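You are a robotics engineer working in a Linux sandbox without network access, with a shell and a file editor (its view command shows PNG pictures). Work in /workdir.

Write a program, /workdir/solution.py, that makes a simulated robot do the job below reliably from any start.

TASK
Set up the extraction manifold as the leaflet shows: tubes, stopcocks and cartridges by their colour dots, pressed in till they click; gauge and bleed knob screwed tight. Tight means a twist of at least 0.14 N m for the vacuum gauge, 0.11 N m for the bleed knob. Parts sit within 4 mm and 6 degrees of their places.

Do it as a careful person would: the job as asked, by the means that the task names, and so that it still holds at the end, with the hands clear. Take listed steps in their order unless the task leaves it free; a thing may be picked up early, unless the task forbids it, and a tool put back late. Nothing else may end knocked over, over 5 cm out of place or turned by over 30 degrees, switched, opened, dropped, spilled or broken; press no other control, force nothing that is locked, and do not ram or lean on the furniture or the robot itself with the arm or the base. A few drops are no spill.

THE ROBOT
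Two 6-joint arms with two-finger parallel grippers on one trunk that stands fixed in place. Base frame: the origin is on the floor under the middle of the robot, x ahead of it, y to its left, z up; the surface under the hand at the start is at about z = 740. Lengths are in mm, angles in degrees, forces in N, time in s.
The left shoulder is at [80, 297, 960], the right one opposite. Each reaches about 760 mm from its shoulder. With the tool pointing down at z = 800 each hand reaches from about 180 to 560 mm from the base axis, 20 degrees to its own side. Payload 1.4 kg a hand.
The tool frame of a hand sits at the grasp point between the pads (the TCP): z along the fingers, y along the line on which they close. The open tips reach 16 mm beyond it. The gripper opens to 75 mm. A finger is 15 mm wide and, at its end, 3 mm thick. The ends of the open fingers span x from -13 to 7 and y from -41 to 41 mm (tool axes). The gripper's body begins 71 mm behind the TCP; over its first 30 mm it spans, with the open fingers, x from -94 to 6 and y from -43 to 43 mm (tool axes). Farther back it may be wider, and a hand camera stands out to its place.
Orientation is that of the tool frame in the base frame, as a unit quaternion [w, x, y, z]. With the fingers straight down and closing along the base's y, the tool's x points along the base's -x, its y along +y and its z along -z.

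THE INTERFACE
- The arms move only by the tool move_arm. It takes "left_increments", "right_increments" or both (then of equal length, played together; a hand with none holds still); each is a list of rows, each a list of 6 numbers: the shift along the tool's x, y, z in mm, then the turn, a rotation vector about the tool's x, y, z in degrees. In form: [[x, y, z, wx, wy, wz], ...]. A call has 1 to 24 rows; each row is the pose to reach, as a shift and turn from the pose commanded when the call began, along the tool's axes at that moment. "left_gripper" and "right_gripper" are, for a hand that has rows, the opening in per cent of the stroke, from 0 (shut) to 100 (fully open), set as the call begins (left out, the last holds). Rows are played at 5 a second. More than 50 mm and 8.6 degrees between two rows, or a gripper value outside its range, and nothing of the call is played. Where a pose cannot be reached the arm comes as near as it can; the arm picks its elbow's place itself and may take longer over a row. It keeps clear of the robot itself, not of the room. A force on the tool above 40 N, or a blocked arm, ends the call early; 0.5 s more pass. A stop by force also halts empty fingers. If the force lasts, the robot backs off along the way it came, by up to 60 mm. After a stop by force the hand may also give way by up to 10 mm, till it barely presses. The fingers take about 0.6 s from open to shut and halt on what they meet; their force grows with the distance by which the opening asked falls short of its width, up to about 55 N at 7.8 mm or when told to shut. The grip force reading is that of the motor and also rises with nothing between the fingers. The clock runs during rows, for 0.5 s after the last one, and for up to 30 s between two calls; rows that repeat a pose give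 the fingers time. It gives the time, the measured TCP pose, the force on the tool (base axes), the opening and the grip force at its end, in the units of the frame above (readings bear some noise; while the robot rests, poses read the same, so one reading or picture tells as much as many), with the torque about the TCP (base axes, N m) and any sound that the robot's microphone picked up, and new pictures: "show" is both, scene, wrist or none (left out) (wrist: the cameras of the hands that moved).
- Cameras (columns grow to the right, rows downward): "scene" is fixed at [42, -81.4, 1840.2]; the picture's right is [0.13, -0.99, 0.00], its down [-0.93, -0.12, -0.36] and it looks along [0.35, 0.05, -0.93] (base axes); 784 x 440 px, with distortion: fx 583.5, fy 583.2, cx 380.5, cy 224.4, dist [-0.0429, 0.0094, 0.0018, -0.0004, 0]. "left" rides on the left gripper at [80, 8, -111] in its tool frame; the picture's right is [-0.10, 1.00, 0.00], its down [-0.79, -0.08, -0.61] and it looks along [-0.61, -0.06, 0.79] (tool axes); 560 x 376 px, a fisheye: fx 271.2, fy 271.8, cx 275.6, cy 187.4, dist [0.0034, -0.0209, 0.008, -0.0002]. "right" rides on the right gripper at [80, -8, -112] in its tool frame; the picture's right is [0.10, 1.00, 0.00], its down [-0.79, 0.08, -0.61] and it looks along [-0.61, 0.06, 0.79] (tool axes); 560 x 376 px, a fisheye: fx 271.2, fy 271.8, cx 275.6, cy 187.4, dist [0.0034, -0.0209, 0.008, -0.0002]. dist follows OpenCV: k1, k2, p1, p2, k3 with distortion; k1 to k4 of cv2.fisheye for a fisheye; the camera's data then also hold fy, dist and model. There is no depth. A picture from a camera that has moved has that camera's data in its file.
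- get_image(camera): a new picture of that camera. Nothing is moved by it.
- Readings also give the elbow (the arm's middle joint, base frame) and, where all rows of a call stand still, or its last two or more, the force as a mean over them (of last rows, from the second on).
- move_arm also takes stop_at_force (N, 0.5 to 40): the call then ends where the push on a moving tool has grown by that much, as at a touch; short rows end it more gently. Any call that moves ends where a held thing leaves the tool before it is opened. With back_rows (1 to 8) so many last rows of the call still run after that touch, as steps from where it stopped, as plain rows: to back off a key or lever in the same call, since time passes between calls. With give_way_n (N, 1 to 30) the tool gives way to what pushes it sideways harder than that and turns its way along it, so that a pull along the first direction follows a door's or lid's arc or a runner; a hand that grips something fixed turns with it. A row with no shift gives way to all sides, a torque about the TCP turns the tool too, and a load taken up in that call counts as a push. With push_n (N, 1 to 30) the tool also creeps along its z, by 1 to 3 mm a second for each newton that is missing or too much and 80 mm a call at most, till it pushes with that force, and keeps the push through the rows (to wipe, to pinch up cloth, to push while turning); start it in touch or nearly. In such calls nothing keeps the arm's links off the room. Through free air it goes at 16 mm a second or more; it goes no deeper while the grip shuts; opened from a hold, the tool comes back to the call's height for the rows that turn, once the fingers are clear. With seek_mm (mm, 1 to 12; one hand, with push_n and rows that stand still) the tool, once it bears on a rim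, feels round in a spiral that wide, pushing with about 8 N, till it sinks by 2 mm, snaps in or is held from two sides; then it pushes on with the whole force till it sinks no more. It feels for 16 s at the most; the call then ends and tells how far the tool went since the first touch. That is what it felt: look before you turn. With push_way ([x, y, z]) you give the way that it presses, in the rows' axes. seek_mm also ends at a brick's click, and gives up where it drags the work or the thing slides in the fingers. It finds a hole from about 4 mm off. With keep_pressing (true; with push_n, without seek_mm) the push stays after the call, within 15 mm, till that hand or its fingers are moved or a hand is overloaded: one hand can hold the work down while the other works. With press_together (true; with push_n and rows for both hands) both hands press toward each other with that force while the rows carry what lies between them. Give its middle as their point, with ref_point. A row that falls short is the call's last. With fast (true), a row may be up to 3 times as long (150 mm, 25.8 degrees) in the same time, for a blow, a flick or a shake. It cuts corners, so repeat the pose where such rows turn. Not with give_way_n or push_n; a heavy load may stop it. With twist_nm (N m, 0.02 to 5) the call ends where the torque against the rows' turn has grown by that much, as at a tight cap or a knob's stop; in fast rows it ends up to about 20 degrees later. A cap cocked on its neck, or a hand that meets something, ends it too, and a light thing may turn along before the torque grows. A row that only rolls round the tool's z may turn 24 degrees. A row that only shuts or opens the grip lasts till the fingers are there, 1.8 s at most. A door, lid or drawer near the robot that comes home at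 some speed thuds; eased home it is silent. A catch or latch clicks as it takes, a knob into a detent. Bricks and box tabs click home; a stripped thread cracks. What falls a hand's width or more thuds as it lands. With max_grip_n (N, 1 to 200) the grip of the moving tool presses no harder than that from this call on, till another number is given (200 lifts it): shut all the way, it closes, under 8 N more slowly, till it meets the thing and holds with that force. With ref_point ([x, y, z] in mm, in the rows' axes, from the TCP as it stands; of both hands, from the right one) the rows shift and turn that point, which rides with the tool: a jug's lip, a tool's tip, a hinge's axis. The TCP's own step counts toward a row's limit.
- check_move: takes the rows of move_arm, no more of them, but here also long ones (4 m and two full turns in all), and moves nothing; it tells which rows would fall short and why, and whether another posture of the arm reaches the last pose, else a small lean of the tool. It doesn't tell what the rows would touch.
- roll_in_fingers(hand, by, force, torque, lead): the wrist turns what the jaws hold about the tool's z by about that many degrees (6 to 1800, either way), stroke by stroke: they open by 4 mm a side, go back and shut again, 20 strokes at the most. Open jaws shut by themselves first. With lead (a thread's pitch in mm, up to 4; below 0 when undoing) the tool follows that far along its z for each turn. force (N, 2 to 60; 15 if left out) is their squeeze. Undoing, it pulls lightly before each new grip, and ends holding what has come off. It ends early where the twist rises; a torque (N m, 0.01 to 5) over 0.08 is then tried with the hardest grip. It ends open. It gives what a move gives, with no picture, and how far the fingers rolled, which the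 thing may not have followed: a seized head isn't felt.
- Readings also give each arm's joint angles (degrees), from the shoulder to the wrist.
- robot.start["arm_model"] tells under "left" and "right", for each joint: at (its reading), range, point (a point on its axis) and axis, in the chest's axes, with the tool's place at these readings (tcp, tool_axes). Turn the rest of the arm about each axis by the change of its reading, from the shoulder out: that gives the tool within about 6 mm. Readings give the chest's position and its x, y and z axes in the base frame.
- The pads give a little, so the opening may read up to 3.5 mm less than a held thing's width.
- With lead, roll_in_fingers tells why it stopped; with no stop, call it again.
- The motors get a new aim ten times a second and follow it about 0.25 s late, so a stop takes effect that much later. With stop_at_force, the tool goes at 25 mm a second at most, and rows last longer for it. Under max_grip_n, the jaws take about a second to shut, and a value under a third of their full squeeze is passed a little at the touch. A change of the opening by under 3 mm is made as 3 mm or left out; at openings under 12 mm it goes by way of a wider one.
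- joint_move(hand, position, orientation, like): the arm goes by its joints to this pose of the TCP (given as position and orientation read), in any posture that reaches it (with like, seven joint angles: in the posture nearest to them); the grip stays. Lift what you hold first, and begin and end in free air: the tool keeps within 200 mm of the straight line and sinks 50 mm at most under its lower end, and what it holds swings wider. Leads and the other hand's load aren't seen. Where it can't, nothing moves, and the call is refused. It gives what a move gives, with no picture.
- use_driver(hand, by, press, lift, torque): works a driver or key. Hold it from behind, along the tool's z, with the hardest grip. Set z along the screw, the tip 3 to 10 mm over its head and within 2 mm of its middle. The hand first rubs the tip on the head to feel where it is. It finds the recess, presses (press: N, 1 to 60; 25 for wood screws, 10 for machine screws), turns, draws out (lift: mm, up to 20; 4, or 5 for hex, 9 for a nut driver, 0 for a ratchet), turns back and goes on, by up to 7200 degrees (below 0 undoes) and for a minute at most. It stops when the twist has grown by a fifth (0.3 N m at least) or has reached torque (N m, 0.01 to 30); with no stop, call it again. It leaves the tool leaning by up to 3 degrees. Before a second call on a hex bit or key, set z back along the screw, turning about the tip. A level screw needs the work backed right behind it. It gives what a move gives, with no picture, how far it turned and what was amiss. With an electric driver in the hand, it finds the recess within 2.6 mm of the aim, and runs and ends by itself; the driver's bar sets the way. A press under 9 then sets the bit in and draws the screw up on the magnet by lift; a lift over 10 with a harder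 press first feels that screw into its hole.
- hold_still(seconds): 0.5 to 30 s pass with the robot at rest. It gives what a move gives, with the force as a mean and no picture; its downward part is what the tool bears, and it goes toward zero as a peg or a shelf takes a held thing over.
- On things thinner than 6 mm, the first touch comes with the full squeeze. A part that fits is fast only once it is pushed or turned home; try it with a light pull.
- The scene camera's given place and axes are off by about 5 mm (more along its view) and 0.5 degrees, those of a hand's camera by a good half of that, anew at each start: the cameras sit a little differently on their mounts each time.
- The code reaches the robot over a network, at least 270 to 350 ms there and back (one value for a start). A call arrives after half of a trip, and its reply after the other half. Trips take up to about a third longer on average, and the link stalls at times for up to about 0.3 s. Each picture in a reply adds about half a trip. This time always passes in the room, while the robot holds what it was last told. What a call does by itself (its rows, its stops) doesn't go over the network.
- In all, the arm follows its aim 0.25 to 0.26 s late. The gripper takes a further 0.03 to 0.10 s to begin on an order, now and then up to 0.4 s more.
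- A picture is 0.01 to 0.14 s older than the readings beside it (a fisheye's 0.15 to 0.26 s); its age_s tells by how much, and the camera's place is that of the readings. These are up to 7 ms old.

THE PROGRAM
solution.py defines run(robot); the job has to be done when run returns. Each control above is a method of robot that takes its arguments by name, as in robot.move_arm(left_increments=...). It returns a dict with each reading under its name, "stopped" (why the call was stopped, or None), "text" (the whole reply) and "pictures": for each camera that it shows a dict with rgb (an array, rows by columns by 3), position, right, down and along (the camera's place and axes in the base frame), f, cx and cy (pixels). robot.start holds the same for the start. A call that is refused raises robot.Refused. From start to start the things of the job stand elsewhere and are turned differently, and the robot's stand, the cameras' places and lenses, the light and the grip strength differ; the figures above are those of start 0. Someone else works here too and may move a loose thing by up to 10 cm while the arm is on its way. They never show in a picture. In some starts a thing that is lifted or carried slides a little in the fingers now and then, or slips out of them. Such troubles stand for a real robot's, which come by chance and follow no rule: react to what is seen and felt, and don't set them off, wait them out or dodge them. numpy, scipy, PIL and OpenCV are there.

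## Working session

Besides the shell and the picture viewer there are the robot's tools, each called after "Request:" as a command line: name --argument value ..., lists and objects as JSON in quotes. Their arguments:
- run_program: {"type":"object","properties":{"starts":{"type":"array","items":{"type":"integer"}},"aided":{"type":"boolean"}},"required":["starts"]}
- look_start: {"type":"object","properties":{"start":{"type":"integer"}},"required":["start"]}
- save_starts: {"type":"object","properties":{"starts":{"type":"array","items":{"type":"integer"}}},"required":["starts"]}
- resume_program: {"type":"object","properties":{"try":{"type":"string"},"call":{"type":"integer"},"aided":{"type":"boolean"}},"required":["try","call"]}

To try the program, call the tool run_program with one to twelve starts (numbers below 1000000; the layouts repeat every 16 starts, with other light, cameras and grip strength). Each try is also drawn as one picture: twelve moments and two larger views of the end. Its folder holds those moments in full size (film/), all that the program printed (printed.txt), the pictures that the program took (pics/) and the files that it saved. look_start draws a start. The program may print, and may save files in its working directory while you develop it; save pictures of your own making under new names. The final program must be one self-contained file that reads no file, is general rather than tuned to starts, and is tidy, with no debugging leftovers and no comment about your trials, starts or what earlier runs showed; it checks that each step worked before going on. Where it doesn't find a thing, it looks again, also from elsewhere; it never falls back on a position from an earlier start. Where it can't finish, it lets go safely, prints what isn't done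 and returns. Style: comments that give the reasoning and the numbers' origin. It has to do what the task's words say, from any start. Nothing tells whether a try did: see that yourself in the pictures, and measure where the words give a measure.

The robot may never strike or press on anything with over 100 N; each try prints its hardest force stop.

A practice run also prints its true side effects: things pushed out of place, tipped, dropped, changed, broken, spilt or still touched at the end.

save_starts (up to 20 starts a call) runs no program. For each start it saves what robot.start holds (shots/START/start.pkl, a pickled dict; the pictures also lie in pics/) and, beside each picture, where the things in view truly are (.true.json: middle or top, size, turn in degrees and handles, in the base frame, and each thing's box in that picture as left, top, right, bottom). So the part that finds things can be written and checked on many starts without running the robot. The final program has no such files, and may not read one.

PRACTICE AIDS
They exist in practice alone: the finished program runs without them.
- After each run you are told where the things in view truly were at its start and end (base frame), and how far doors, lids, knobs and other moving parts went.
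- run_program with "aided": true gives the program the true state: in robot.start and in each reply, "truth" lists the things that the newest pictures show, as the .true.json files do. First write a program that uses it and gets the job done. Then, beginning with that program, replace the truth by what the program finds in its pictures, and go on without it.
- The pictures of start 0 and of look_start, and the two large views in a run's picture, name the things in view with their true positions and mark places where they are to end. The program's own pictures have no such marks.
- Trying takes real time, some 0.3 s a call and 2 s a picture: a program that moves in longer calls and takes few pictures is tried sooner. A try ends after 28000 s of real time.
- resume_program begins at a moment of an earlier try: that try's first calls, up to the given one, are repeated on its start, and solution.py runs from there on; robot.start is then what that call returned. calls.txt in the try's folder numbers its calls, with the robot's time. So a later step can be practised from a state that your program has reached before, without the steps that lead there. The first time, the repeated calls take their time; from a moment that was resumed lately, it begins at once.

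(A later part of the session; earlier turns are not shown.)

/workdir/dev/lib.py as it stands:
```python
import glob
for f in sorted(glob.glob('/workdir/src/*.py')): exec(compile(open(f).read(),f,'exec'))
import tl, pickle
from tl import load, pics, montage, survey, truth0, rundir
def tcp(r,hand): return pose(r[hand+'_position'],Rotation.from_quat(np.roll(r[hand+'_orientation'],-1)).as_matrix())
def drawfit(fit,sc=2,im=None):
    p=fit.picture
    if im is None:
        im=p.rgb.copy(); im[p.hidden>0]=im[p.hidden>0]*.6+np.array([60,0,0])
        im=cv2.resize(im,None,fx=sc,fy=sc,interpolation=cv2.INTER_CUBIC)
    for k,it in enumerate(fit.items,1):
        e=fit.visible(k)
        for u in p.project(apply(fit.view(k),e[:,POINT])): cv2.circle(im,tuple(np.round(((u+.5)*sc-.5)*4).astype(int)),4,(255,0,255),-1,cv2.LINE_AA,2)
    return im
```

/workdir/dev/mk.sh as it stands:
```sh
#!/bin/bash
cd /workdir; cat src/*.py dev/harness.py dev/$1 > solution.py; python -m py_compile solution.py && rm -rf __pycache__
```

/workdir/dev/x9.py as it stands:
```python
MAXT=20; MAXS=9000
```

```bash
cd /workdir; cat src/j_job.py; cat dev/harness.py
```

```text
# ---------------------------------------------------------------- the job

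# Valve parts: how deep they drop before the thread takes, how deep they end, the pitch, and a
# grip that slips at about 0.35 N m. So the fingers act as a torque wrench, at twice what is asked.
THREADS = {'gauge': (4.5, 8.5, 1.25, 24), 'knob': (0, 6.5, 1.1, 26)}
# The twist that counts as tight, over what the joints' friction takes: 0.14 N m and three times the
# noise of a mean of two readings.
TIGHT = 0.195


class Job(Handler):
    """The steps of the leaflet."""

    def __init__(self, robot):
        super().__init__(robot)
        self.reasons = {}

    def fit(self, thing, seat, place, depth, slides=(0,)):
        def goals():
            there = thing.seat is seat and not thing.astray and apart(thing.pose, seat.pose @ pose(place))[0] < 10
            return [] if there else [Site(self.world, thing, seat, pose(place), depth, slide) for slide in slides]

        self.bring(thing, goals)

    def fit_valve(self, thing):
        depth = THREADS[thing.kind][0]
        self.fit(thing, self.world.tank, (*VALVE_HOLES[thing.kind], BLOCK_TOP - depth), depth)
        self.screw(thing)

    def screw(self, thing):
        """Turn a valve part clockwise, stroke by stroke, till the fingers slip on it."""
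        world, (first, last, pitch, squeeze) = self.world, THREADS[thing.kind]
        hole = pose((*VALVE_HOLES[thing.kind], BLOCK_TOP))
        hand, frame_, angle = best_stroke(Site(world, thing, world.tank, raised(hole, -last)))
        arm, width = self.arms[hand], ROUND_GRIPS[thing.kind][0]
        angles, opening = np.linspace(0, angle, int(angle / 7.5) + 2), width + 2 * SLACK
        site = Site(world, thing, world.tank, raised(hole, -thing.depth))
        thing.pose = site.at

        def at(angle_, depth):
            return world.tank.pose @ raised(hole, -min(depth, last)) @ spun(2, -angle_) @ frame_

        # The arm's error changes along the stroke, so its far end gets a picture too.
        self.travel(arm, at(angle, thing.depth - site.hover(frame_)), opening)
        self.match(arm.view())
        self.approach(arm, site, frame_, opening)
        twists, length = [0.0] * 3, round(360 * (last - first) / pitch)
        for turned in range(round(360 * (thing.depth - first) / pitch), length + 4 * 360, angle):
            # In the first turn the hand runs ahead of the thread, which presses the part into it.
            depth, lead = first + pitch * turned / 360, pitch / 360 + (turned < 360) / angle
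            arm.follow([at(a, depth + lead * a) for a in angles[1:]], 0.5, True, opening=0, max_grip_n=squeeze)
            twists.append(arm.torque[2])
            if abs(arm.gap - width) > PAD_GIVE:
                arm.relax()
                arm.grip(opening)
                world.mishaps.append(arm.place())
                thing.astray = turned < 360
                raise Trouble(f'the fingers slipped off the {thing.name}')
            arm.follow([at(a, depth + pitch * angle / 360) for a in angles[-2::-1]], 0, True, opening=opening)
            # No stroke more than needed: at about 0.5 N m the tank begins to turn on the bench.
            thing.done = np.mean(twists[-2:]) > np.clip(np.median(twists), 0, 0.08) + TIGHT
            if turned >= 360:
                thing.depth = last if thing.done else min(depth, last)
                thing.pose = world.tank.pose @ raised(hole, -thing.depth)
            if thing.done:
                arm.withdraw()
                self.belief.loosen(world.tank, (1.5, 1.5, 0, 0, 0, 1))
                self.confirm(arm, thing)
                return
            # Past the thread's length, a weak twist means that the fingers slip too soon.
            if turned > length + 180:
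                squeeze = min(1.1 * squeeze, 45)
        raise Impasse(f'the {thing.name} does not get tight')

    def fit_into_tank(self, thing, height):
        """The rack and the lid: a picture has to show them in place."""
        tank = self.world.tank
        self.fit(thing, tank, (0, 0, height), TANK_RIM - height)
        arm = min(self.arms.values(), key=lambda some: apart(some.place(), tank.pose)[0])
        for skip in range(3):
            if thing in self.match(self.look_at(apply(tank.pose, (0, 0, 140)), skip) if skip else arm.view())[1]:
                if max(apart(thing.pose, raised(tank.pose, height))) < 4:
                    thing.done = True
                    return
        raise Trouble(f'the {thing.name} does not sit right')

    def fit_tube(self, tube):
        """Where the tank's rim is in the hand's way, a tube slides the last bit down its hole."""
        self.fit(tube, self.world.rack, (PORTS[tube.colour], 0, 4), RACK_TOP - 4, (0, 12, 20, 30))
        tube.done = True

    def stand_up(self, part):
        """A lying part goes into the tray first, while the lid is not yet in the way."""
        with contextlib.suppress(Trouble):
            self.bring(part, lambda: [] if part.seat else free_holes(self.world, part))

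    def fit_on_lid(self, part):
        """Stopcocks and the plug go 7 mm into the lid, cartridges 8 mm into the stopcocks."""
        lid, x = self.world.lid, PORTS[part.colour or 'grey']
        height, depth = (LID_TOP + 20, 8) if part.kind == 'cartridge' else (LID_TOP - 7, 7)
        if part.kind == 'cartridge' and not any(t.kind == 'stopcock' and t.colour == part.colour for t in self.world.riders(lid)):
            raise Impasse(f'the {part.name} has no stopcock to go on')
        if part.seat is lid and not part.astray:
            self.press_again(part)
        else:
            self.fit(part, lid, (x, 0, height), depth)
        if not part.done:
            raise Trouble(f'the {part.name} was not heard to click')

    def press_again(self, part):
        """Press a part that stands in its socket, with the grip that suits that place best."""
        site = Site(self.world, part, part.seat, inverse(part.seat.pose) @ part.pose, part.depth)
        cost, hand, number = transfer(site, site)
        if np.isinf(cost):
            raise Impasse(f'no hand gets at the {part.name}')
        arm, frame_ = self.arms[hand], site.table.frame[number]
        self.seize(arm, site, number)
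        self.click_home(arm, site)
        self.release(arm, site, frame_ @ arm.hold)

    def attempt(self, step, things):
        """Do a step for each of the things; one that fails is tried again after the others."""
        for _ in range(3):
            for thing in things:
                if not thing.done:
                    try:
                        step(thing)
                    except Trouble as trouble:
                        self.reasons[thing] = trouble
        return all(thing.done for thing in things)

    def assemble(self):
        world = self.world
        # From the far port to the near one, so that nothing is carried over parts that stand already.
        tubes, cartridges, stopcocks = (sorted(world.parts[kind], key=lambda t: -PORTS[t.colour]) for kind in TRAY_ROWS)
        self.attempt(self.fit_valve, [world.gauge, world.knob])
        if self.attempt(lambda rack: self.fit_into_tank(rack, TANK_FLOOR), [world.rack]) and self.attempt(self.fit_tube, tubes):
            for cartridge in cartridges:
                self.stand_up(cartridge)
            if self.attempt(lambda lid: self.fit_into_tank(lid, LID_HEIGHT), [world.lid]):
                self.attempt(self.fit_on_lid, [world.plug] + stopcocks)
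                # A part that fell between the cartridges in the tray can be got at once these are gone.
                self.attempt(self.fit_on_lid, cartridges + [world.plug] + stopcocks)

    def finish(self):
        """Empty hands, out of the way, and a word on what is left."""
        for arm in self.arms.values():
            with contextlib.suppress(Trouble):
                arm.withdraw()
                if arm.load:
                    self.set_down(arm)
                self.travel(arm, PARKED)
        world = self.world
        for thing in world.things:
            if not thing.done and thing not in (world.tank, world.tray, world.stand, world.leaflet):
                print(f'Not done: the {thing.name} ({self.reasons.get(thing, "an earlier step failed")}).')


def run(robot):
    job = Job(robot)
    try:
        job.survey()
        job.assemble()
    except Exception as trouble:
        # Whatever has gone wrong, the hands are still to be emptied and the rest is to be reported.
        print(f'Stopped: {trouble}.')
    job.finish()


# ================================================================ development only
import pickle, time, sys, re, os, traceback, glob
np.set_printoptions(precision=1,suppress=True,linewidth=220)
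class Log:
    def __init__(s,r,n=0):
        s.r=r; s.start=r.start; s.Refused=r.Refused; s.f=open('log.pkl','wb'); s.n=n; s.put('start',{},r.start); s.truth={}
    def put(s,name,kw,out):
        o=out
        if isinstance(out,dict):
            o=dict(out)
            if 'pictures' in o: o['pictures']={c:{k:(cv2.imencode('.png',v)[1].tobytes() if k=='rgb' else v) for k,v in p.items()} for c,p in o['pictures'].items()}
        pickle.dump((s.n,name,kw,o),s.f); s.f.flush(); s.n+=1
    def __getattr__(s,name):
        def call(**kw):
            if time.time()-T0>MAXS: raise Enough()
            try: out=getattr(s.r,name)(**kw)
            except s.r.Refused as e:
                s.put(name,kw,{'refused':str(e)}); raise
            s.put(name,kw,out); s.last=out
            for t in out.get('truth') or []: s.truth[t['name']]=t
            return out
        return call
LOG=None; T0=time.time(); OUT=None
def say(*a):
    print(f'[{LOG.n-1} {time.time()-T0:.0f}s]',*a,file=OUT,flush=True)
def drawfit(fit,sc=2,im=None):
    p=fit.picture; im=cv2.resize(p.rgb,None,fx=sc,fy=sc,interpolation=cv2.INTER_CUBIC) if im is None else im
    for k,it in enumerate(fit.items,1):
        for u in p.project(apply(fit.view(k),fit.visible(k)[:,POINT])): cv2.circle(im,tuple(np.round(((u+.5)*sc-.5)*4).astype(int)),4,(0,255,0) if it['held'] else (255,0,255),-1,cv2.LINE_AA,2)
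    return im
HELD=[None]
_ml=Scout.match_load
def match_load(self,view,picture):
    HELD[0]=_ml(self,view,picture); return HELD[0]
Scout.match_load=match_load
_match=Scout.match
def match(self,view,*a,**k):
    before=view.tool(); arm=view.arm; HELD[0]=None; g=arm.grasp
    fit,seen=_match(self,view,*a,**k); h=HELD[0]
    say('look',arm.hand[0],'d',to_row(inverse(before)@view.tool()),'sp',self.belief.spread(arm.hand,view.joints)[:3],' '.join(f"{t.name.replace(' ','_')}:{fit.items[n-1]['count']}/{fit.items[n-1]['share']*100:.0f}" for t,n in seen.items()),*(['HELD',h.change(1),h.last['count'],round(h.last['share'],2)] if h else ['HELD?'] if view.load else []))
    if view.n==LOG.n-1:
        im=drawfit(fit); im=drawfit(h,im=im) if h else im
        cv2.imwrite(f'f{view.n:04d}.jpg',im[::-1,::-1,::-1],[1,85])
        with open('looks.pkl','ab') as f: pickle.dump(dict(n=view.n,hand=arm.hand,before=before,tool=view.tool(),mount=arm.mount,gap=view.gap,grasp=g,hold=arm.hold,load=view.load and view.load.name,spread=self.belief.spread(arm.hand,view.joints),things={t.name:(t.pose,t.seat and t.seat.name,t.depth) for t in self.world.placed()}),f)
    return fit,seen
Scout.match=match
_ti=Trouble.__init__
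def ti(s,m):
    say('TROUBLE',m); Exception.__init__(s,m); TROUBLES[0]+=1
    if TROUBLES[0]>MAXT: raise Enough()
Trouble.__init__=ti
def traced(cls,name,fmt):
    f=getattr(cls,name)
    def g(self,*a,**k):
        say('>>',name,fmt(self,*a,**k)); return f(self,*a,**k)
    setattr(cls,name,g)
sitename=lambda s: f"{s.thing.name}@{s.seat.name if s.seat else 'bench'}{s.local[:3,3]}"
traced(Handler,'seize',lambda s,arm,site,n: f"{sitename(site)} {arm.hand} lean{site.table.lean[n]:.0f} tilt{site.table.tilt[n]:.0f} h{site.table.height[n]:.0f}")
traced(Handler,'put',lambda s,arm,site: sitename(site))
traced(Handler,'release',lambda s,arm,site,spin: f"off {s.offset(arm,site)} tilt {angle_between((arm.place()@arm.hold)[:3,2],site.at[:3,2]):.1f}")
traced(Handler,'drag',lambda s,site: sitename(site))
traced(Scout,'relocate',lambda s,t,*a: t.name)
traced(Scout,'inspect',lambda s,t,p,r: f'{t.name} {p[:2]} missed {t.missed}')
traced(Job,'screw',lambda s,t: t.name)
_off=Handler.offset
def offset(s,arm,site):
    r=_off(s,arm,site); say('offset',r); return r
Handler.offset=offset
_vi=View.__init__
def vi(self,*a): _vi(self,*a); self.n=LOG.n-1
View.__init__=vi
_accept=Scout.accept
def accept(self,thing,s):
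    _accept(self,thing,s); say('found',thing.name,'in',s.view.n,round(s.merit),round(s.share,2),thing.pose[:3,3],thing.pose[:3,2],round(heading(thing.pose[:,0]),1))
Scout.accept=accept
_scan=Scout.scan
def scan(self,view,thing,*a):
    r=_scan(self,view,thing,*a)
    if r and (a or thing.kind in RESTS): say('scan',thing.name,view.n,' '.join(f'{s.merit:.0f}/{s.share*100:.0f}@{s.middle[0]:.0f},{s.middle[1]:.0f}^{s.pose[2,2]:.1f}' for s in r[:3]))
    return r
Scout.scan=scan
_play=Arm.play
def play(self,rows,opening=None,**o):
    r0=self.read; a0=self.aim; ok=_play(self,rows,opening,**o); want=a0@from_row(np.array(rows[-1],float))
    extra=[l[:150] for l in self.text.split('\n') if not re.match(r'(left|right)_|time|chest|stops so|(left|right) joints allow|truth',l)]
    say(self.hand[0],len(rows),'d',self.read[:3,3]-r0[:3,3],'err',self.read[:3,3]-want[:3,3],round(apart(self.read,want)[1],1),'at',self.place()[:3,3],'F',self.force,'T',np.round(self.torque*100).astype(int),'gap',self.gap,{**o,**({} if opening is None else {'open':round(float(opening),1)})} or '',*extra)
    return ok
Arm.play=play
class Pk(pickle.Pickler):
    def persistent_id(s,o):
        if isinstance(o,Log): return 'LOG'
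        if isinstance(o,type) and globals().get(o.__name__) is o and o.__module__==Scout.__module__: return o.__name__
class Un(pickle.Unpickler):
    def persistent_load(s,n): return LOG if n=='LOG' else globals()[n]
def checkpoint(job,tag=''):
    with open(f's{LOG.n-1:04d}.pkl','wb') as f: Pk(f).dump(job)
    say('CHECKPOINT',tag)
def stepped(name):
    f=getattr(Job,name)
    def g(self,thing,*a,**k):
        checkpoint(self,f'{name} {thing.name}'); return f(self,thing,*a,**k)
    setattr(Job,name,g)
for name in ('fit_valve','fit_into_tank','fit_tube','fit_on_lid','screw'): stepped(name)
def begin(robot,resume=None):
    global LOG,OUT
    OUT=open('trace.txt','w')
    if resume and robot.start['time']>0:
        LOG=Log(robot,resume[1]); job=Un(open(glob.glob(f'/workdir/runs/{resume[0]}*/s{resume[1]:04d}.pkl')[0],'rb')).load()
        for t in job.world.things: t.paint(t.colour)
        return LOG,job
    LOG=Log(robot); return LOG,None
class Enough(Exception): pass
def run(robot):
    robot,job=begin(robot,RESUME)
    try:
        try:
            if job is None:
                job=Job(robot); job.survey()
            body(job)
        except Trouble as trouble:
            print(f'Stopped: {trouble}.')
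        job.finish()
    except Enough: print("cut off by the harness")
    except Exception: print(traceback.format_exc()[-500:])
    print(f'calls {LOG.n} real {time.time()-T0:.0f}s cpu {time.process_time():.0f}s troubles {TROUBLES[0]}')
def body(job): job.assemble()
RESUME=None; MAXT=99; MAXS=1e9; TROUBLES=[0]
```

```bash
cd /workdir; cat src/h_scout.py
```

```text
# ---------------------------------------------------------------- finding things

# The large things, and how well each tells the camera's pose.
LANDMARKS = {'tank': 1.0, 'tray': 1.0, 'rack': 1.0, 'lid': 1.2, 'stand': 0.3, 'leaflet': 0.2}
# The merit that a thing in good view reaches and that other things taken for it do not.
CONVINCING = dict(tank=110, tray=150, rack=105, lid=135, stand=68, leaflet=52,
                  gauge=34, knob=22, cartridge=18, tube=18, stopcock=20, plug=16)
# The survey: rings round the shoulder (radius, lean) and the first joint's angles on each. At 990
# the hand is over all but the leaflet, which stands beyond the outer ring.
TOUR = ((210, 0, (-45, 5, 55)), (310, 5, (45, 15, -15, -45)), (400, 22, (-25, 5, 35)))
PARKED = np.array([-50, *TUCKED])


class Sighting:
    """A place at which a view seems to show a thing."""

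    def __init__(self, thing, view, fit, start):
        self.view, self.fit, self.start = view, fit, start
        self.share, self.merit = fit.last['share'], fit.merit()
        self.pose = nudged(start, fit.change(1))
        self.middle = apply(self.pose, thing.edges[:, POINT].mean(0))
        eye = apply(inverse(self.pose), view.camera()[:3, 3])
        for surface, colour, merit, cost in COATS.get(thing.kind, ()):
            points = surface[facing(surface, eye), POINT]
            seen = apply(inverse(view.camera()) @ self.pose, points[~screened(points, eye, Solids(thing.solids(pose())))])
            pixels = fit.picture.project(seen[fit.picture.shows(seen)])
            if len(pixels) > 2:
                self.merit += (merit + cost) * fit.picture.is_colour(pixels, colour or thing.colour).mean() - cost
        # Small things roll off large ones, whose dots and parts are what is most often mistaken for them.
        if thing.kind in RESTS and Solids(thing.solids(start)).low[:, 2].min() > BENCH + 12:
            self.merit -= CONVINCING[thing.kind] / 3
        # Between two poses of one thing, missing edges weigh more; and one askew has more freedom to fit.
        self.rank = self.merit * self.share ** 2 * (1 if thing.rests(start) else 0.75)
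        # Many sightings are kept, and a prepared picture takes 10 MB.
        del fit.picture


class Scout:
    """Moves the arms through free air and keeps the world up to date from their pictures."""

    def __init__(self, robot):
        self.world = World()
        self.belief = Belief(self.world)
        self.arms = {hand: Arm(robot, hand, self.belief) for hand in HANDS}
        self.asides = itertools.cycle((0, -14, 8))

    def offer(self, fit, edges, at, spread, screens, least):
        origin = pose(at[:3, 3])
        return fit.add(moved(inverse(origin) @ at, edges), origin, spread, screens=screens, least=least)

    def match(self, view, focus=()):
        """Fit the known things to a view and learn from it. Gives the fit and the things seen."""
        world, belief, hand = self.world, self.belief, view.arm.hand
        belief.arrive(hand, view.joints)
        picture, tool, camera = view.picture(), view.tool(), inverse(view.camera())
        fit = Fit(picture, tool, view.arm.mount, 1.3 * belief.spread(hand, view.joints))
        screens = world.screens(more=view.load.solids(tool @ view.hold, False) if view.load else ())
        shown = {}
        for thing in world.placed():
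            points = apply(camera @ thing.pose, thing.edges[:, POINT])
            if thing.seat is None and (thing in focus or thing.kind not in RESTS):
                shown[thing] = (picture.shows(points) & (np.linalg.norm(points, axis=1) < 600)).mean()
        seen = {}
        # Large things in full view come first: they are hard to mistake, and narrow the search.
        for thing in sorted(shown, key=lambda t: -shown[t] * LANDMARKS.get(t.kind, 0)):
            if shown[thing] > 0.2 or thing in focus and thing.done:
                belief.loosen(thing, np.array([0.2, 0.2, 0, 0, 0, 0.1]) * (thing is not world.tank))
                spread = 1.3 * belief.spread(thing) + (0.4, 0.4, 0.2, 0.1, 0.1, 0.3)
                # The gauge's steel mirrors the bench, so half of its outline may not show. What sits in the tank cannot be far.
                least = 0.43 if thing is world.gauge else 0.5 if thing.done else 0.58
                number = self.offer(fit, world.edges(thing, focus), thing.pose, spread, screens, least)
                if number:
                    seen[thing], thing.missed = number, 0
                elif thing.kind in LANDMARKS and fit.last['share'] < 0.4 and fit.last['shown'] > 0.7 * CONVINCING[thing.kind]:
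                    thing.missed += 1
        if seen:
            belief.learn(hand, view.joints, fit, seen)
        if view.load:
            view.arm.doubts = 0 if self.match_load(view, picture) else view.arm.doubts + 1
        return fit, seen

    def match_load(self, view, picture):
        """See how a thing lies in the hand: between flat pads it can slide, swing about the closing line and roll.

        A large slide is only believed if it explains the picture clearly better than a small one.
        """
        arm, thing, grasp, best, least = view.arm, view.load, view.arm.grasp, None, -np.inf
        edges, roll, margin = thing.edges.copy(), 4 if thing.kind == 'stopcock' else 0.7, 0.4
        # A thing that was gripped askew may or may not have squared itself to the pads.
        askew, square = 1 + 35 * abs(grasp[1, 2]), heading(grasp[[2, 0], 2])
        guesses = [(8 * EZ, 0, 0, (1.2, 0.5, 0.7, askew, 2.5, roll), 0.4), (8 * EZ, 0, 0, (4, 0.5, 4, askew, 8, roll), 0.52)]
        # A cartridge is mostly pinched by its thin flange, so it can swing and slide far.
        if thing.kind == 'cartridge':
            edges, margin = held_cartridge_outline(thing.colour), 0.15
            guesses += [(apply(grasp, 73 * EZ), swing, slide, (3, 0.5, 3, askew + 1, 5, roll), 0.6)
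                        for slide in (0, -12, 12) for swing in range(-36, 25, 12)]
        # Anything may lie behind a held thing, so its pale parts can as well be the darker side of an edge.
        edges[edges[:, TINT].min(1) > 0, EITHER] = 1
        for large, (pivot, swing, slide, spread, share) in enumerate(guesses):
            fit = Fit(picture, view.tool(), arm.mount, [0] * 6)
            pads, local = spun(1, square + swing, pivot) @ pose(slide * EZ), inverse(spun(1, square, pivot)) @ grasp
            screens = self.world.screens(more=thing.solids(view.tool() @ pads @ local, False))
            if fit.add(moved(local, edges), pads, spread, True, screens, share, view.gap) and fit.merit() > least:
                best, arm.hold = fit, fit.pose(1) @ local
                arm.grasp = arm.hold if large else grasp
            least = max(least, fit.merit() + (0 if large else margin * fit.last['count'] + 6))
        return best

    def sight(self, view, thing, start):
        """Match a thing near a pose in one view. Gives a sighting, or None."""
        world, fit = self.world, Fit(view.picture(), view.tool(), view.arm.mount, [0.1] * 3 + [0.01] * 3)
        # What the camera's pose may be off by shows as a thing that floats or leans.
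        doubt = self.belief.spread(view.arm.hand, view.joints) + 3 * (not thing.rests(start))
        spread = [4, 4, 2 + doubt[:3].max(), *[0.5 + doubt[3:].max()] * 2, 8 if thing.kind in RESTS else 2.5]
        screens = world.screens([thing] + world.riders(thing), thing.solids(start, False))
        return self.offer(fit, world.edges(thing), start, spread, screens, 0.38) and Sighting(thing, view, fit, start)

    def judge(self, views, thing, starts):
        """For each of these poses: how well all the views bear it out, and their sightings, the best first."""
        table = [[self.sight(view, thing, start) for start in starts] for view in views]
        rows = [list(filter(None, row)) for row in zip(*table)]
        return [(sum(s.rank for s in row), sorted(row, key=lambda s: -s.rank)) for row in rows]

    def scan(self, view, thing, area=AREA):
        """Search a view for a thing. Gives sightings, the best first."""
        world, picture, camera = self.world, view.picture(), view.camera()
        others = [s for t in world.placed([thing] + world.riders(thing)) for s in t.solids(clear=t is not world.tank)]
        taken, edges, ground, starts = Solids(others), world.edges(thing), world.ground(area, thing), []
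        dotted = thing in (world.rack, world.lid)
        rare = ON_END.get(thing.kind, []) + PROPPED.get(thing.kind, []) if thing.astray else []
        for rest in RESTS.get(thing.kind, [pose()]) + rare:
            if thing.kind in RESTS:
                headings = [0] if thing.kind in SPINNING and abs(rest[2, 2]) > 0.99 else range(0, 360, 9)
            else:
                headings = range(-135, -45, 2) if thing is world.leaflet else range(0, 360, 4)
            # The gauge shows either its dial or its stem, so each gets candidates of its own.
            for marks in zip(thing.marks()) if thing is world.gauge else [thing.marks()[::1 + dotted]]:
                starts += candidates(picture, camera, edges, marks, rest, ground, taken, headings)
        if dotted and thing.astray:
            starts += candidates_askew(picture, camera, edges, thing.marks())
        sightings = list(filter(None, (self.sight(view, thing, start) for start in starts)))
        # Two things cannot be in one place.
        if thing.kind in VALVE_HOLES and sightings:
            points = skin(others)[:, :3]
            sightings = [s for s in sightings if Solids(thing.solids(s.pose)).distance(points, 0).min() > -6]
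        return sorted(sightings, key=lambda sighting: -sighting.rank)

    def accept(self, thing, sighting):
        view, flat = sighting.view, thing.rests(sighting.start)
        self.world.put(thing, sighting.start)
        thing.seat, thing.astray = None, False
        height, lean = (0.3, 0.1) if flat else (2, 3) if thing.kind in RESTS and thing.rests(sighting.start, True) else (10, 5)
        self.belief.loosen(thing, (40, 40, height, lean, lean, 10), kept=0)
        self.belief.arrive(view.arm.hand, view.joints)
        self.belief.learn(view.arm.hand, view.joints, sighting.fit, {thing: 1})
        thing.depth = 0.0 if flat else self.world.sunk(thing)

    def settle(self, thing, site, spin):
        """Note that a thing now stands at a site. The rack and the lid have play in the tank, so they stay their own."""
        self.world.put(thing, raised(site.place(), -site.slide) @ spin)
        thing.seat, thing.depth, thing.astray = None if thing.kind in LANDMARKS else site.seat, site.depth + site.slide, False
        self.belief.loosen(thing, (1.2, 1.2, 1, 0.1, 0.1, 0.4) if site.seat else (3, 3, 0.3, 0.1, 0.1, 3), kept=0)

    def travel(self, arm, end, opening=None):
        """Move an arm to a posture or a pose, after the other one has got out of the way."""
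        for other in self.arms.values():
            if other is not arm and np.abs(other.joints - PARKED).max() > 10 and end is not PARKED:
                self.travel(other, PARKED)
        end = posture(arm.hand, end) if end.ndim == 2 else end
        opening = None if arm.load else opening
        load = (skin(arm.load.solids(arm.hold)), harm_of_a_fall(self.world, arm.load, arm.hold)) if arm.load else ()
        way = find_way(arm.hand, posture(arm.hand, arm.place()), end, arm.gap, self.world.obstacles(), opening, *load)
        arm.refuge = 0.0
        for k, joints in enumerate(way[1:], 2):
            arm.swing(joints, opening=opening if k == len(way) else None)
        arm.refuge = arm.place()[2, 3]

    def tour(self, move):
        """Pictures of the whole bench from both hands; each tour takes them from other places than the last."""
        views, aside = [], next(self.asides)
        for arm in (self.arms['right'], self.arms['left']):
            for radius, lean, swings in TOUR:
                for swing in swings:
                    joints = posture(arm.hand, tool_pose(shoulder(arm.hand) + (radius, 0, 30), 0, lean))
                    move(arm, np.r_[swing + aside, joints[1:]], opening=STROKE)
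                    views.append(arm.view())
            move(arm, PARKED)
        return views

    def look_at(self, point, skip=0):
        """Point a hand at a spot from close by; `skip` passes over the views that were best."""
        options, solids, screens = [], self.world.obstacles(more=self.world.fallen()), self.world.screens()
        glass = Solids(self.world.tank.solids() if self.world.tank.pose is not None else [])
        for hand, aside, lean, distance in itertools.product(HANDS, range(-90, 91, 30), (0, 20, 40), (100, 150, 220)):
            T = tool_pose(point, heading(point - shoulder(hand)) + aside, lean) @ pose((0, 0, -distance))
            joints, eye = posture(hand, T), apply(T, self.arms[hand].mount[:3, 3])
            if leeway(joints).min() > 5 and clearance(hand, joints, STROKE, solids) > 20:
                hidden = [screened(point[None], eye, some, 0, 25)[0] for some in (screens, glass)]
                options.append((strain(joints) + distance / 25 + abs(lean - 25) / 15 + 20 * hidden[0] + 3 * hidden[1], hand, T, eye))
        chosen = []
        for _, hand, T, eye in sorted(options, key=lambda option: option[0]):
            if all(angle_between(eye - point, other - point) > 18 for _, _, other in chosen):
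                chosen.append((hand, T, eye))
        if len(chosen) <= skip:
            raise Trouble('no hand can look there')
        hand, T, _ = chosen[skip]
        self.travel(self.arms[hand], T, STROKE)
        return self.arms[hand].view()

    def inspect(self, thing, point, radius):
        """Look for a thing round a spot from close by, and take it into the world if it is there.

        From one side a small thing can look the same in two poses, so unless one pose stands out,
        there are more views and each pose is judged by all of them.
        """
        area = [(max(middle - radius, low), min(middle + radius, high)) for middle, (low, high) in zip(point, AREA)]
        point = np.array([*point[:2], BENCH + (20 if thing.kind in RESTS else 80)])
        views, starts, need = [], [], CONVINCING[thing.kind]
        for skip in range(4 if thing.astray else 3):
            try:
                views.append(self.look_at(point, skip))
            except Trouble:
                continue
            self.match(views[-1])
            starts += [sighting.start for sighting in self.scan(views[-1], thing, area)[:6]]
            verdicts = self.judge(views, thing, starts)
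            rank, row = max(verdicts, key=lambda verdict: verdict[0], default=(0, []))
            merit = sum(sorted(s.merit for s in row)[-2:])
            if merit > need / 2:
                best, point = row[0], row[0].middle
                plain = best.share > 0.78 and all(other < 0.6 * rank or max(apart(rival[0].pose, best.pose)) < 20
                                                  for other, rival in verdicts if rival)
                if merit > (1 if plain else 1.4) * need and (plain or len(views) > 1):
                    self.accept(thing, best)
                    for view in views:
                        self.match(view, [thing])
                    return True
            elif skip and not thing.astray:
                break
        return False

    def search(self, thing, views):
        """Look for a thing in the views of a tour: whatever looks like it gets a closer look."""
        doubtful, tried = [], []

        def holds(sighting):
            if any(np.linalg.norm(sighting.middle - other) < 25 for other in tried):
                return False
            tried.append(sighting.middle)
            return self.inspect(thing, sighting.middle, 50 if thing.kind in RESTS else 170)

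        def support(sighting):
            return sum(s.merit ** 2 for s in doubtful if np.linalg.norm(s.middle - sighting.middle) < 12)

        for view in views:
            for sighting in self.scan(view, thing)[:2]:
                if sighting.merit >= 0.8 * CONVINCING[thing.kind] and sighting.share > 0.75 and holds(sighting):
                    return True
                doubtful.append(sighting)
        return any(len(tried) < 8 and holds(sighting) for sighting in sorted(doubtful, key=support, reverse=True))

    def find(self, thing, views=()):
        """Find a thing in the views that there are, or else in those of a new tour."""
        if not self.search(thing, views):
            views = self.tour(self.travel)
            for view in views:
                self.match(view)
            if not self.search(thing, views):
                raise Impasse(f'the {thing.name} is not to be seen')

    def confirm(self, arm, thing):
        """Check from the hand's picture that a thing, or the one that it stands in, has not been moved."""
        loose = thing if thing.seat is None else thing.seat
        seen = self.match(arm.view(), [thing])[1]
        if not (loose in seen or loose.depth or loose.vouched):
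            before, loose.astray = loose.pose, True
            self.relocate(loose)
            # Found at the same place, it is only hard to see from here.
            loose.vouched = apart(before, loose.pose)[0] < 6
            raise Trouble(f'the {loose.name} was not seen where it had been')

    def stands_in(self, site):
        """Whether a picture shows the site's thing standing there; if so it is noted, turned as it is seen."""
        thing = site.thing
        top = site.own.high.max(0) * EZ + site.at[:3, 3] * (1, 1, 0)
        view = self.look_at(top)
        screens = self.world.screens(more=thing.solids(site.place(), False))
        edges = thing.edges[np.hypot(*thing.edges[:, :2].T) < 8] if thing.kind == 'stopcock' else thing.edges
        if not self.offer(self.match(view)[0], edges, site.place(), (1, 1, 2, 2, 2, 2), screens, 0.6):
            return False
        angle = self.lever_angle(site, [view, self.look_at(top, 1)]) if thing.kind == 'stopcock' else 0
        self.settle(thing, site, spun(2, angle))
        return True

    def lever_angle(self, site, views):
        """How far a stopcock is turned in its site. The views refine each guess, every one as far as it is sure."""
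        thing, guesses = site.thing, np.arange(0, 360, 12)
        edges = np.vstack([thing.edges, lever_outline(thing.colour)])
        merit, pull, certainty = np.zeros((3, len(guesses)))
        for view in views:
            self.match(view)
            screens = self.world.screens([thing], thing.solids(site.place())[:1])
            for k, guess in enumerate(guesses):
                fit = Fit(view.picture(), view.tool(), view.arm.mount, [0.1] * 3 + [0.01] * 3)
                if self.offer(fit, edges, site.place() @ spun(2, guess), (2, 2, 2, 1.5, 1.5, 12), screens, 0.4):
                    merit[k] += 1.3 * fit.last['count'] - 0.3 * fit.last['shown']
                    pull[k] += fit.change(1)[5] / fit.covariance[-1, -1]
                    certainty[k] += 1 / fit.covariance[-1, -1] - 1
        return (guesses + pull / (1 + certainty))[merit.argmax()]

    def relocate(self, thing, sites=()):
        """Find a thing again: in a hole that it may have dropped into, near its last place, or anywhere."""
        middle = apply(thing.pose, thing.edges[:, POINT].mean(0))
        for arm in self.arms.values():
            arm.withdraw()
        holes = [site for site in [*sites, *free_holes(self.world, thing)]
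                 if site.seat and not site.slide and np.hypot(*(thing.pose - site.at)[:2, 3]) < 17]
        if holes and self.stands_in(holes[0]):
            return
        if not self.inspect(thing, middle, 140 if thing.kind in RESTS else 250):
            self.find(thing)

    def catch_up(self):
        """Find large things again that two pictures in a row should have shown: someone may have moved them."""
        for thing in self.world.placed():
            if thing.missed > 1 and not thing.depth and thing is not self.world.leaflet:
                self.inspect(thing, thing.pose[:3, 3], 250)
                # If it is only hard to see, this is not to happen after every other picture.
                thing.missed = -6

    def read_tray(self, views):
        """Tell by their bands' colours which parts stand in which holes of the tray."""
        world = self.world
        holes = [(kind, world.tray.pose @ pose((x, y, z))) for kind, (y, z, _) in TRAY_ROWS.items() for x in TRAY_X]
        screens = world.screens(more=[s for kind, T in holes for s in Thing(kind).solids(T)])
        votes, counts = np.zeros((len(holes), len(COLOURS))), np.full(len(holes), 1e-6)
        for view in views:
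            picture, camera = view.picture(), view.camera()
            for k, (kind, T) in enumerate(holes):
                radius, low, high = BANDS[kind]
                toward = heading(camera[:3, 3] - T[:3, 3])
                band = np.array([T[:3, 3] + turn(2, toward + side) @ (radius, 0, z)
                                 for side in (-35, 0, 35) for z in np.linspace(low + 2, high - 2, 4)])
                seen = apply(inverse(camera), band[~screened(band, camera[:3, 3], screens)])
                seen = seen[picture.shows(seen) & (np.linalg.norm(seen, axis=1) < 450)]
                votes[k] += [picture.is_colour(picture.project(seen), colour).sum() for colour in COLOURS]
                counts[k] += len(seen)
        shares = votes / counts[:, None]
        for row, kind in enumerate(TRAY_ROWS):
            table = shares[6 * row:6 * row + 6].T
            for part, colour, hole in zip(world.parts[kind], *linear_sum_assignment(-table)):
                part.paint(COLOURS[colour])
                if table[colour, hole] > 0.3:
                    part.pose, part.seat = holes[6 * row + hole][1], world.tray
        world.plug.pose, world.plug.seat = holes[12 + shares[12:].max(1).argmin()][1], world.tray
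        for part in world.riders(world.tray):
            part.depth = TRAY_TOP - (part.pose - world.tray.pose)[2, 3]
        world.stocked = True

    def find_leaflet(self, views):
        """In one view any long pale edge can pass for the leaflet's, so all views vote."""
        leaflet = self.world.leaflet
        sightings = sorted((s for view in views for s in self.scan(view, leaflet)[:2]), key=lambda s: -s.merit)
        if sightings:
            verdicts = self.judge(views, leaflet, [s.start for s in sightings[:12]])
            self.accept(leaflet, max(verdicts, key=lambda verdict: verdict[0])[1][0])

    def survey(self):
        world = self.world
        self.arms['left'].swing(PARKED)
        views = self.tour(lambda arm, joints, **options: arm.swing(joints, **options))
        for arm in self.arms.values():
            arm.calibrate([view for view in views if view.arm is arm])
        large = [world.tank, world.tray, world.rack, world.lid, world.stand]
        for view in views:
            self.match(view)
            for thing in large:
                for sighting in self.scan(view, thing)[:1] if thing.pose is None else ():
                    if sighting.merit >= CONVINCING[thing.kind] and sighting.share > 0.8:
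                        self.accept(thing, sighting)
        self.find_leaflet(views)
        for view in views:
            self.match(view)
        for thing in large:
            if thing.pose is None:
                self.find(thing, views)
        close = self.look_at(apply(world.tray.pose, (0, -10, 100)))
        self.match(close)
        self.read_tray(views + [close])
        for thing in world.things:
            if thing.pose is None:
                self.find(thing, views)
        world.mark_borders()
```

```bash
cd /workdir; cp -r src src_040; cd dev; ./mk.sh x9.py; grep -n "touch_down\|click_home" dry.py | head
```

```text
32:    def click_home(s,arm,site): arm.line(raised(arm.place(),-3)); arm.load.done=True; return True
```

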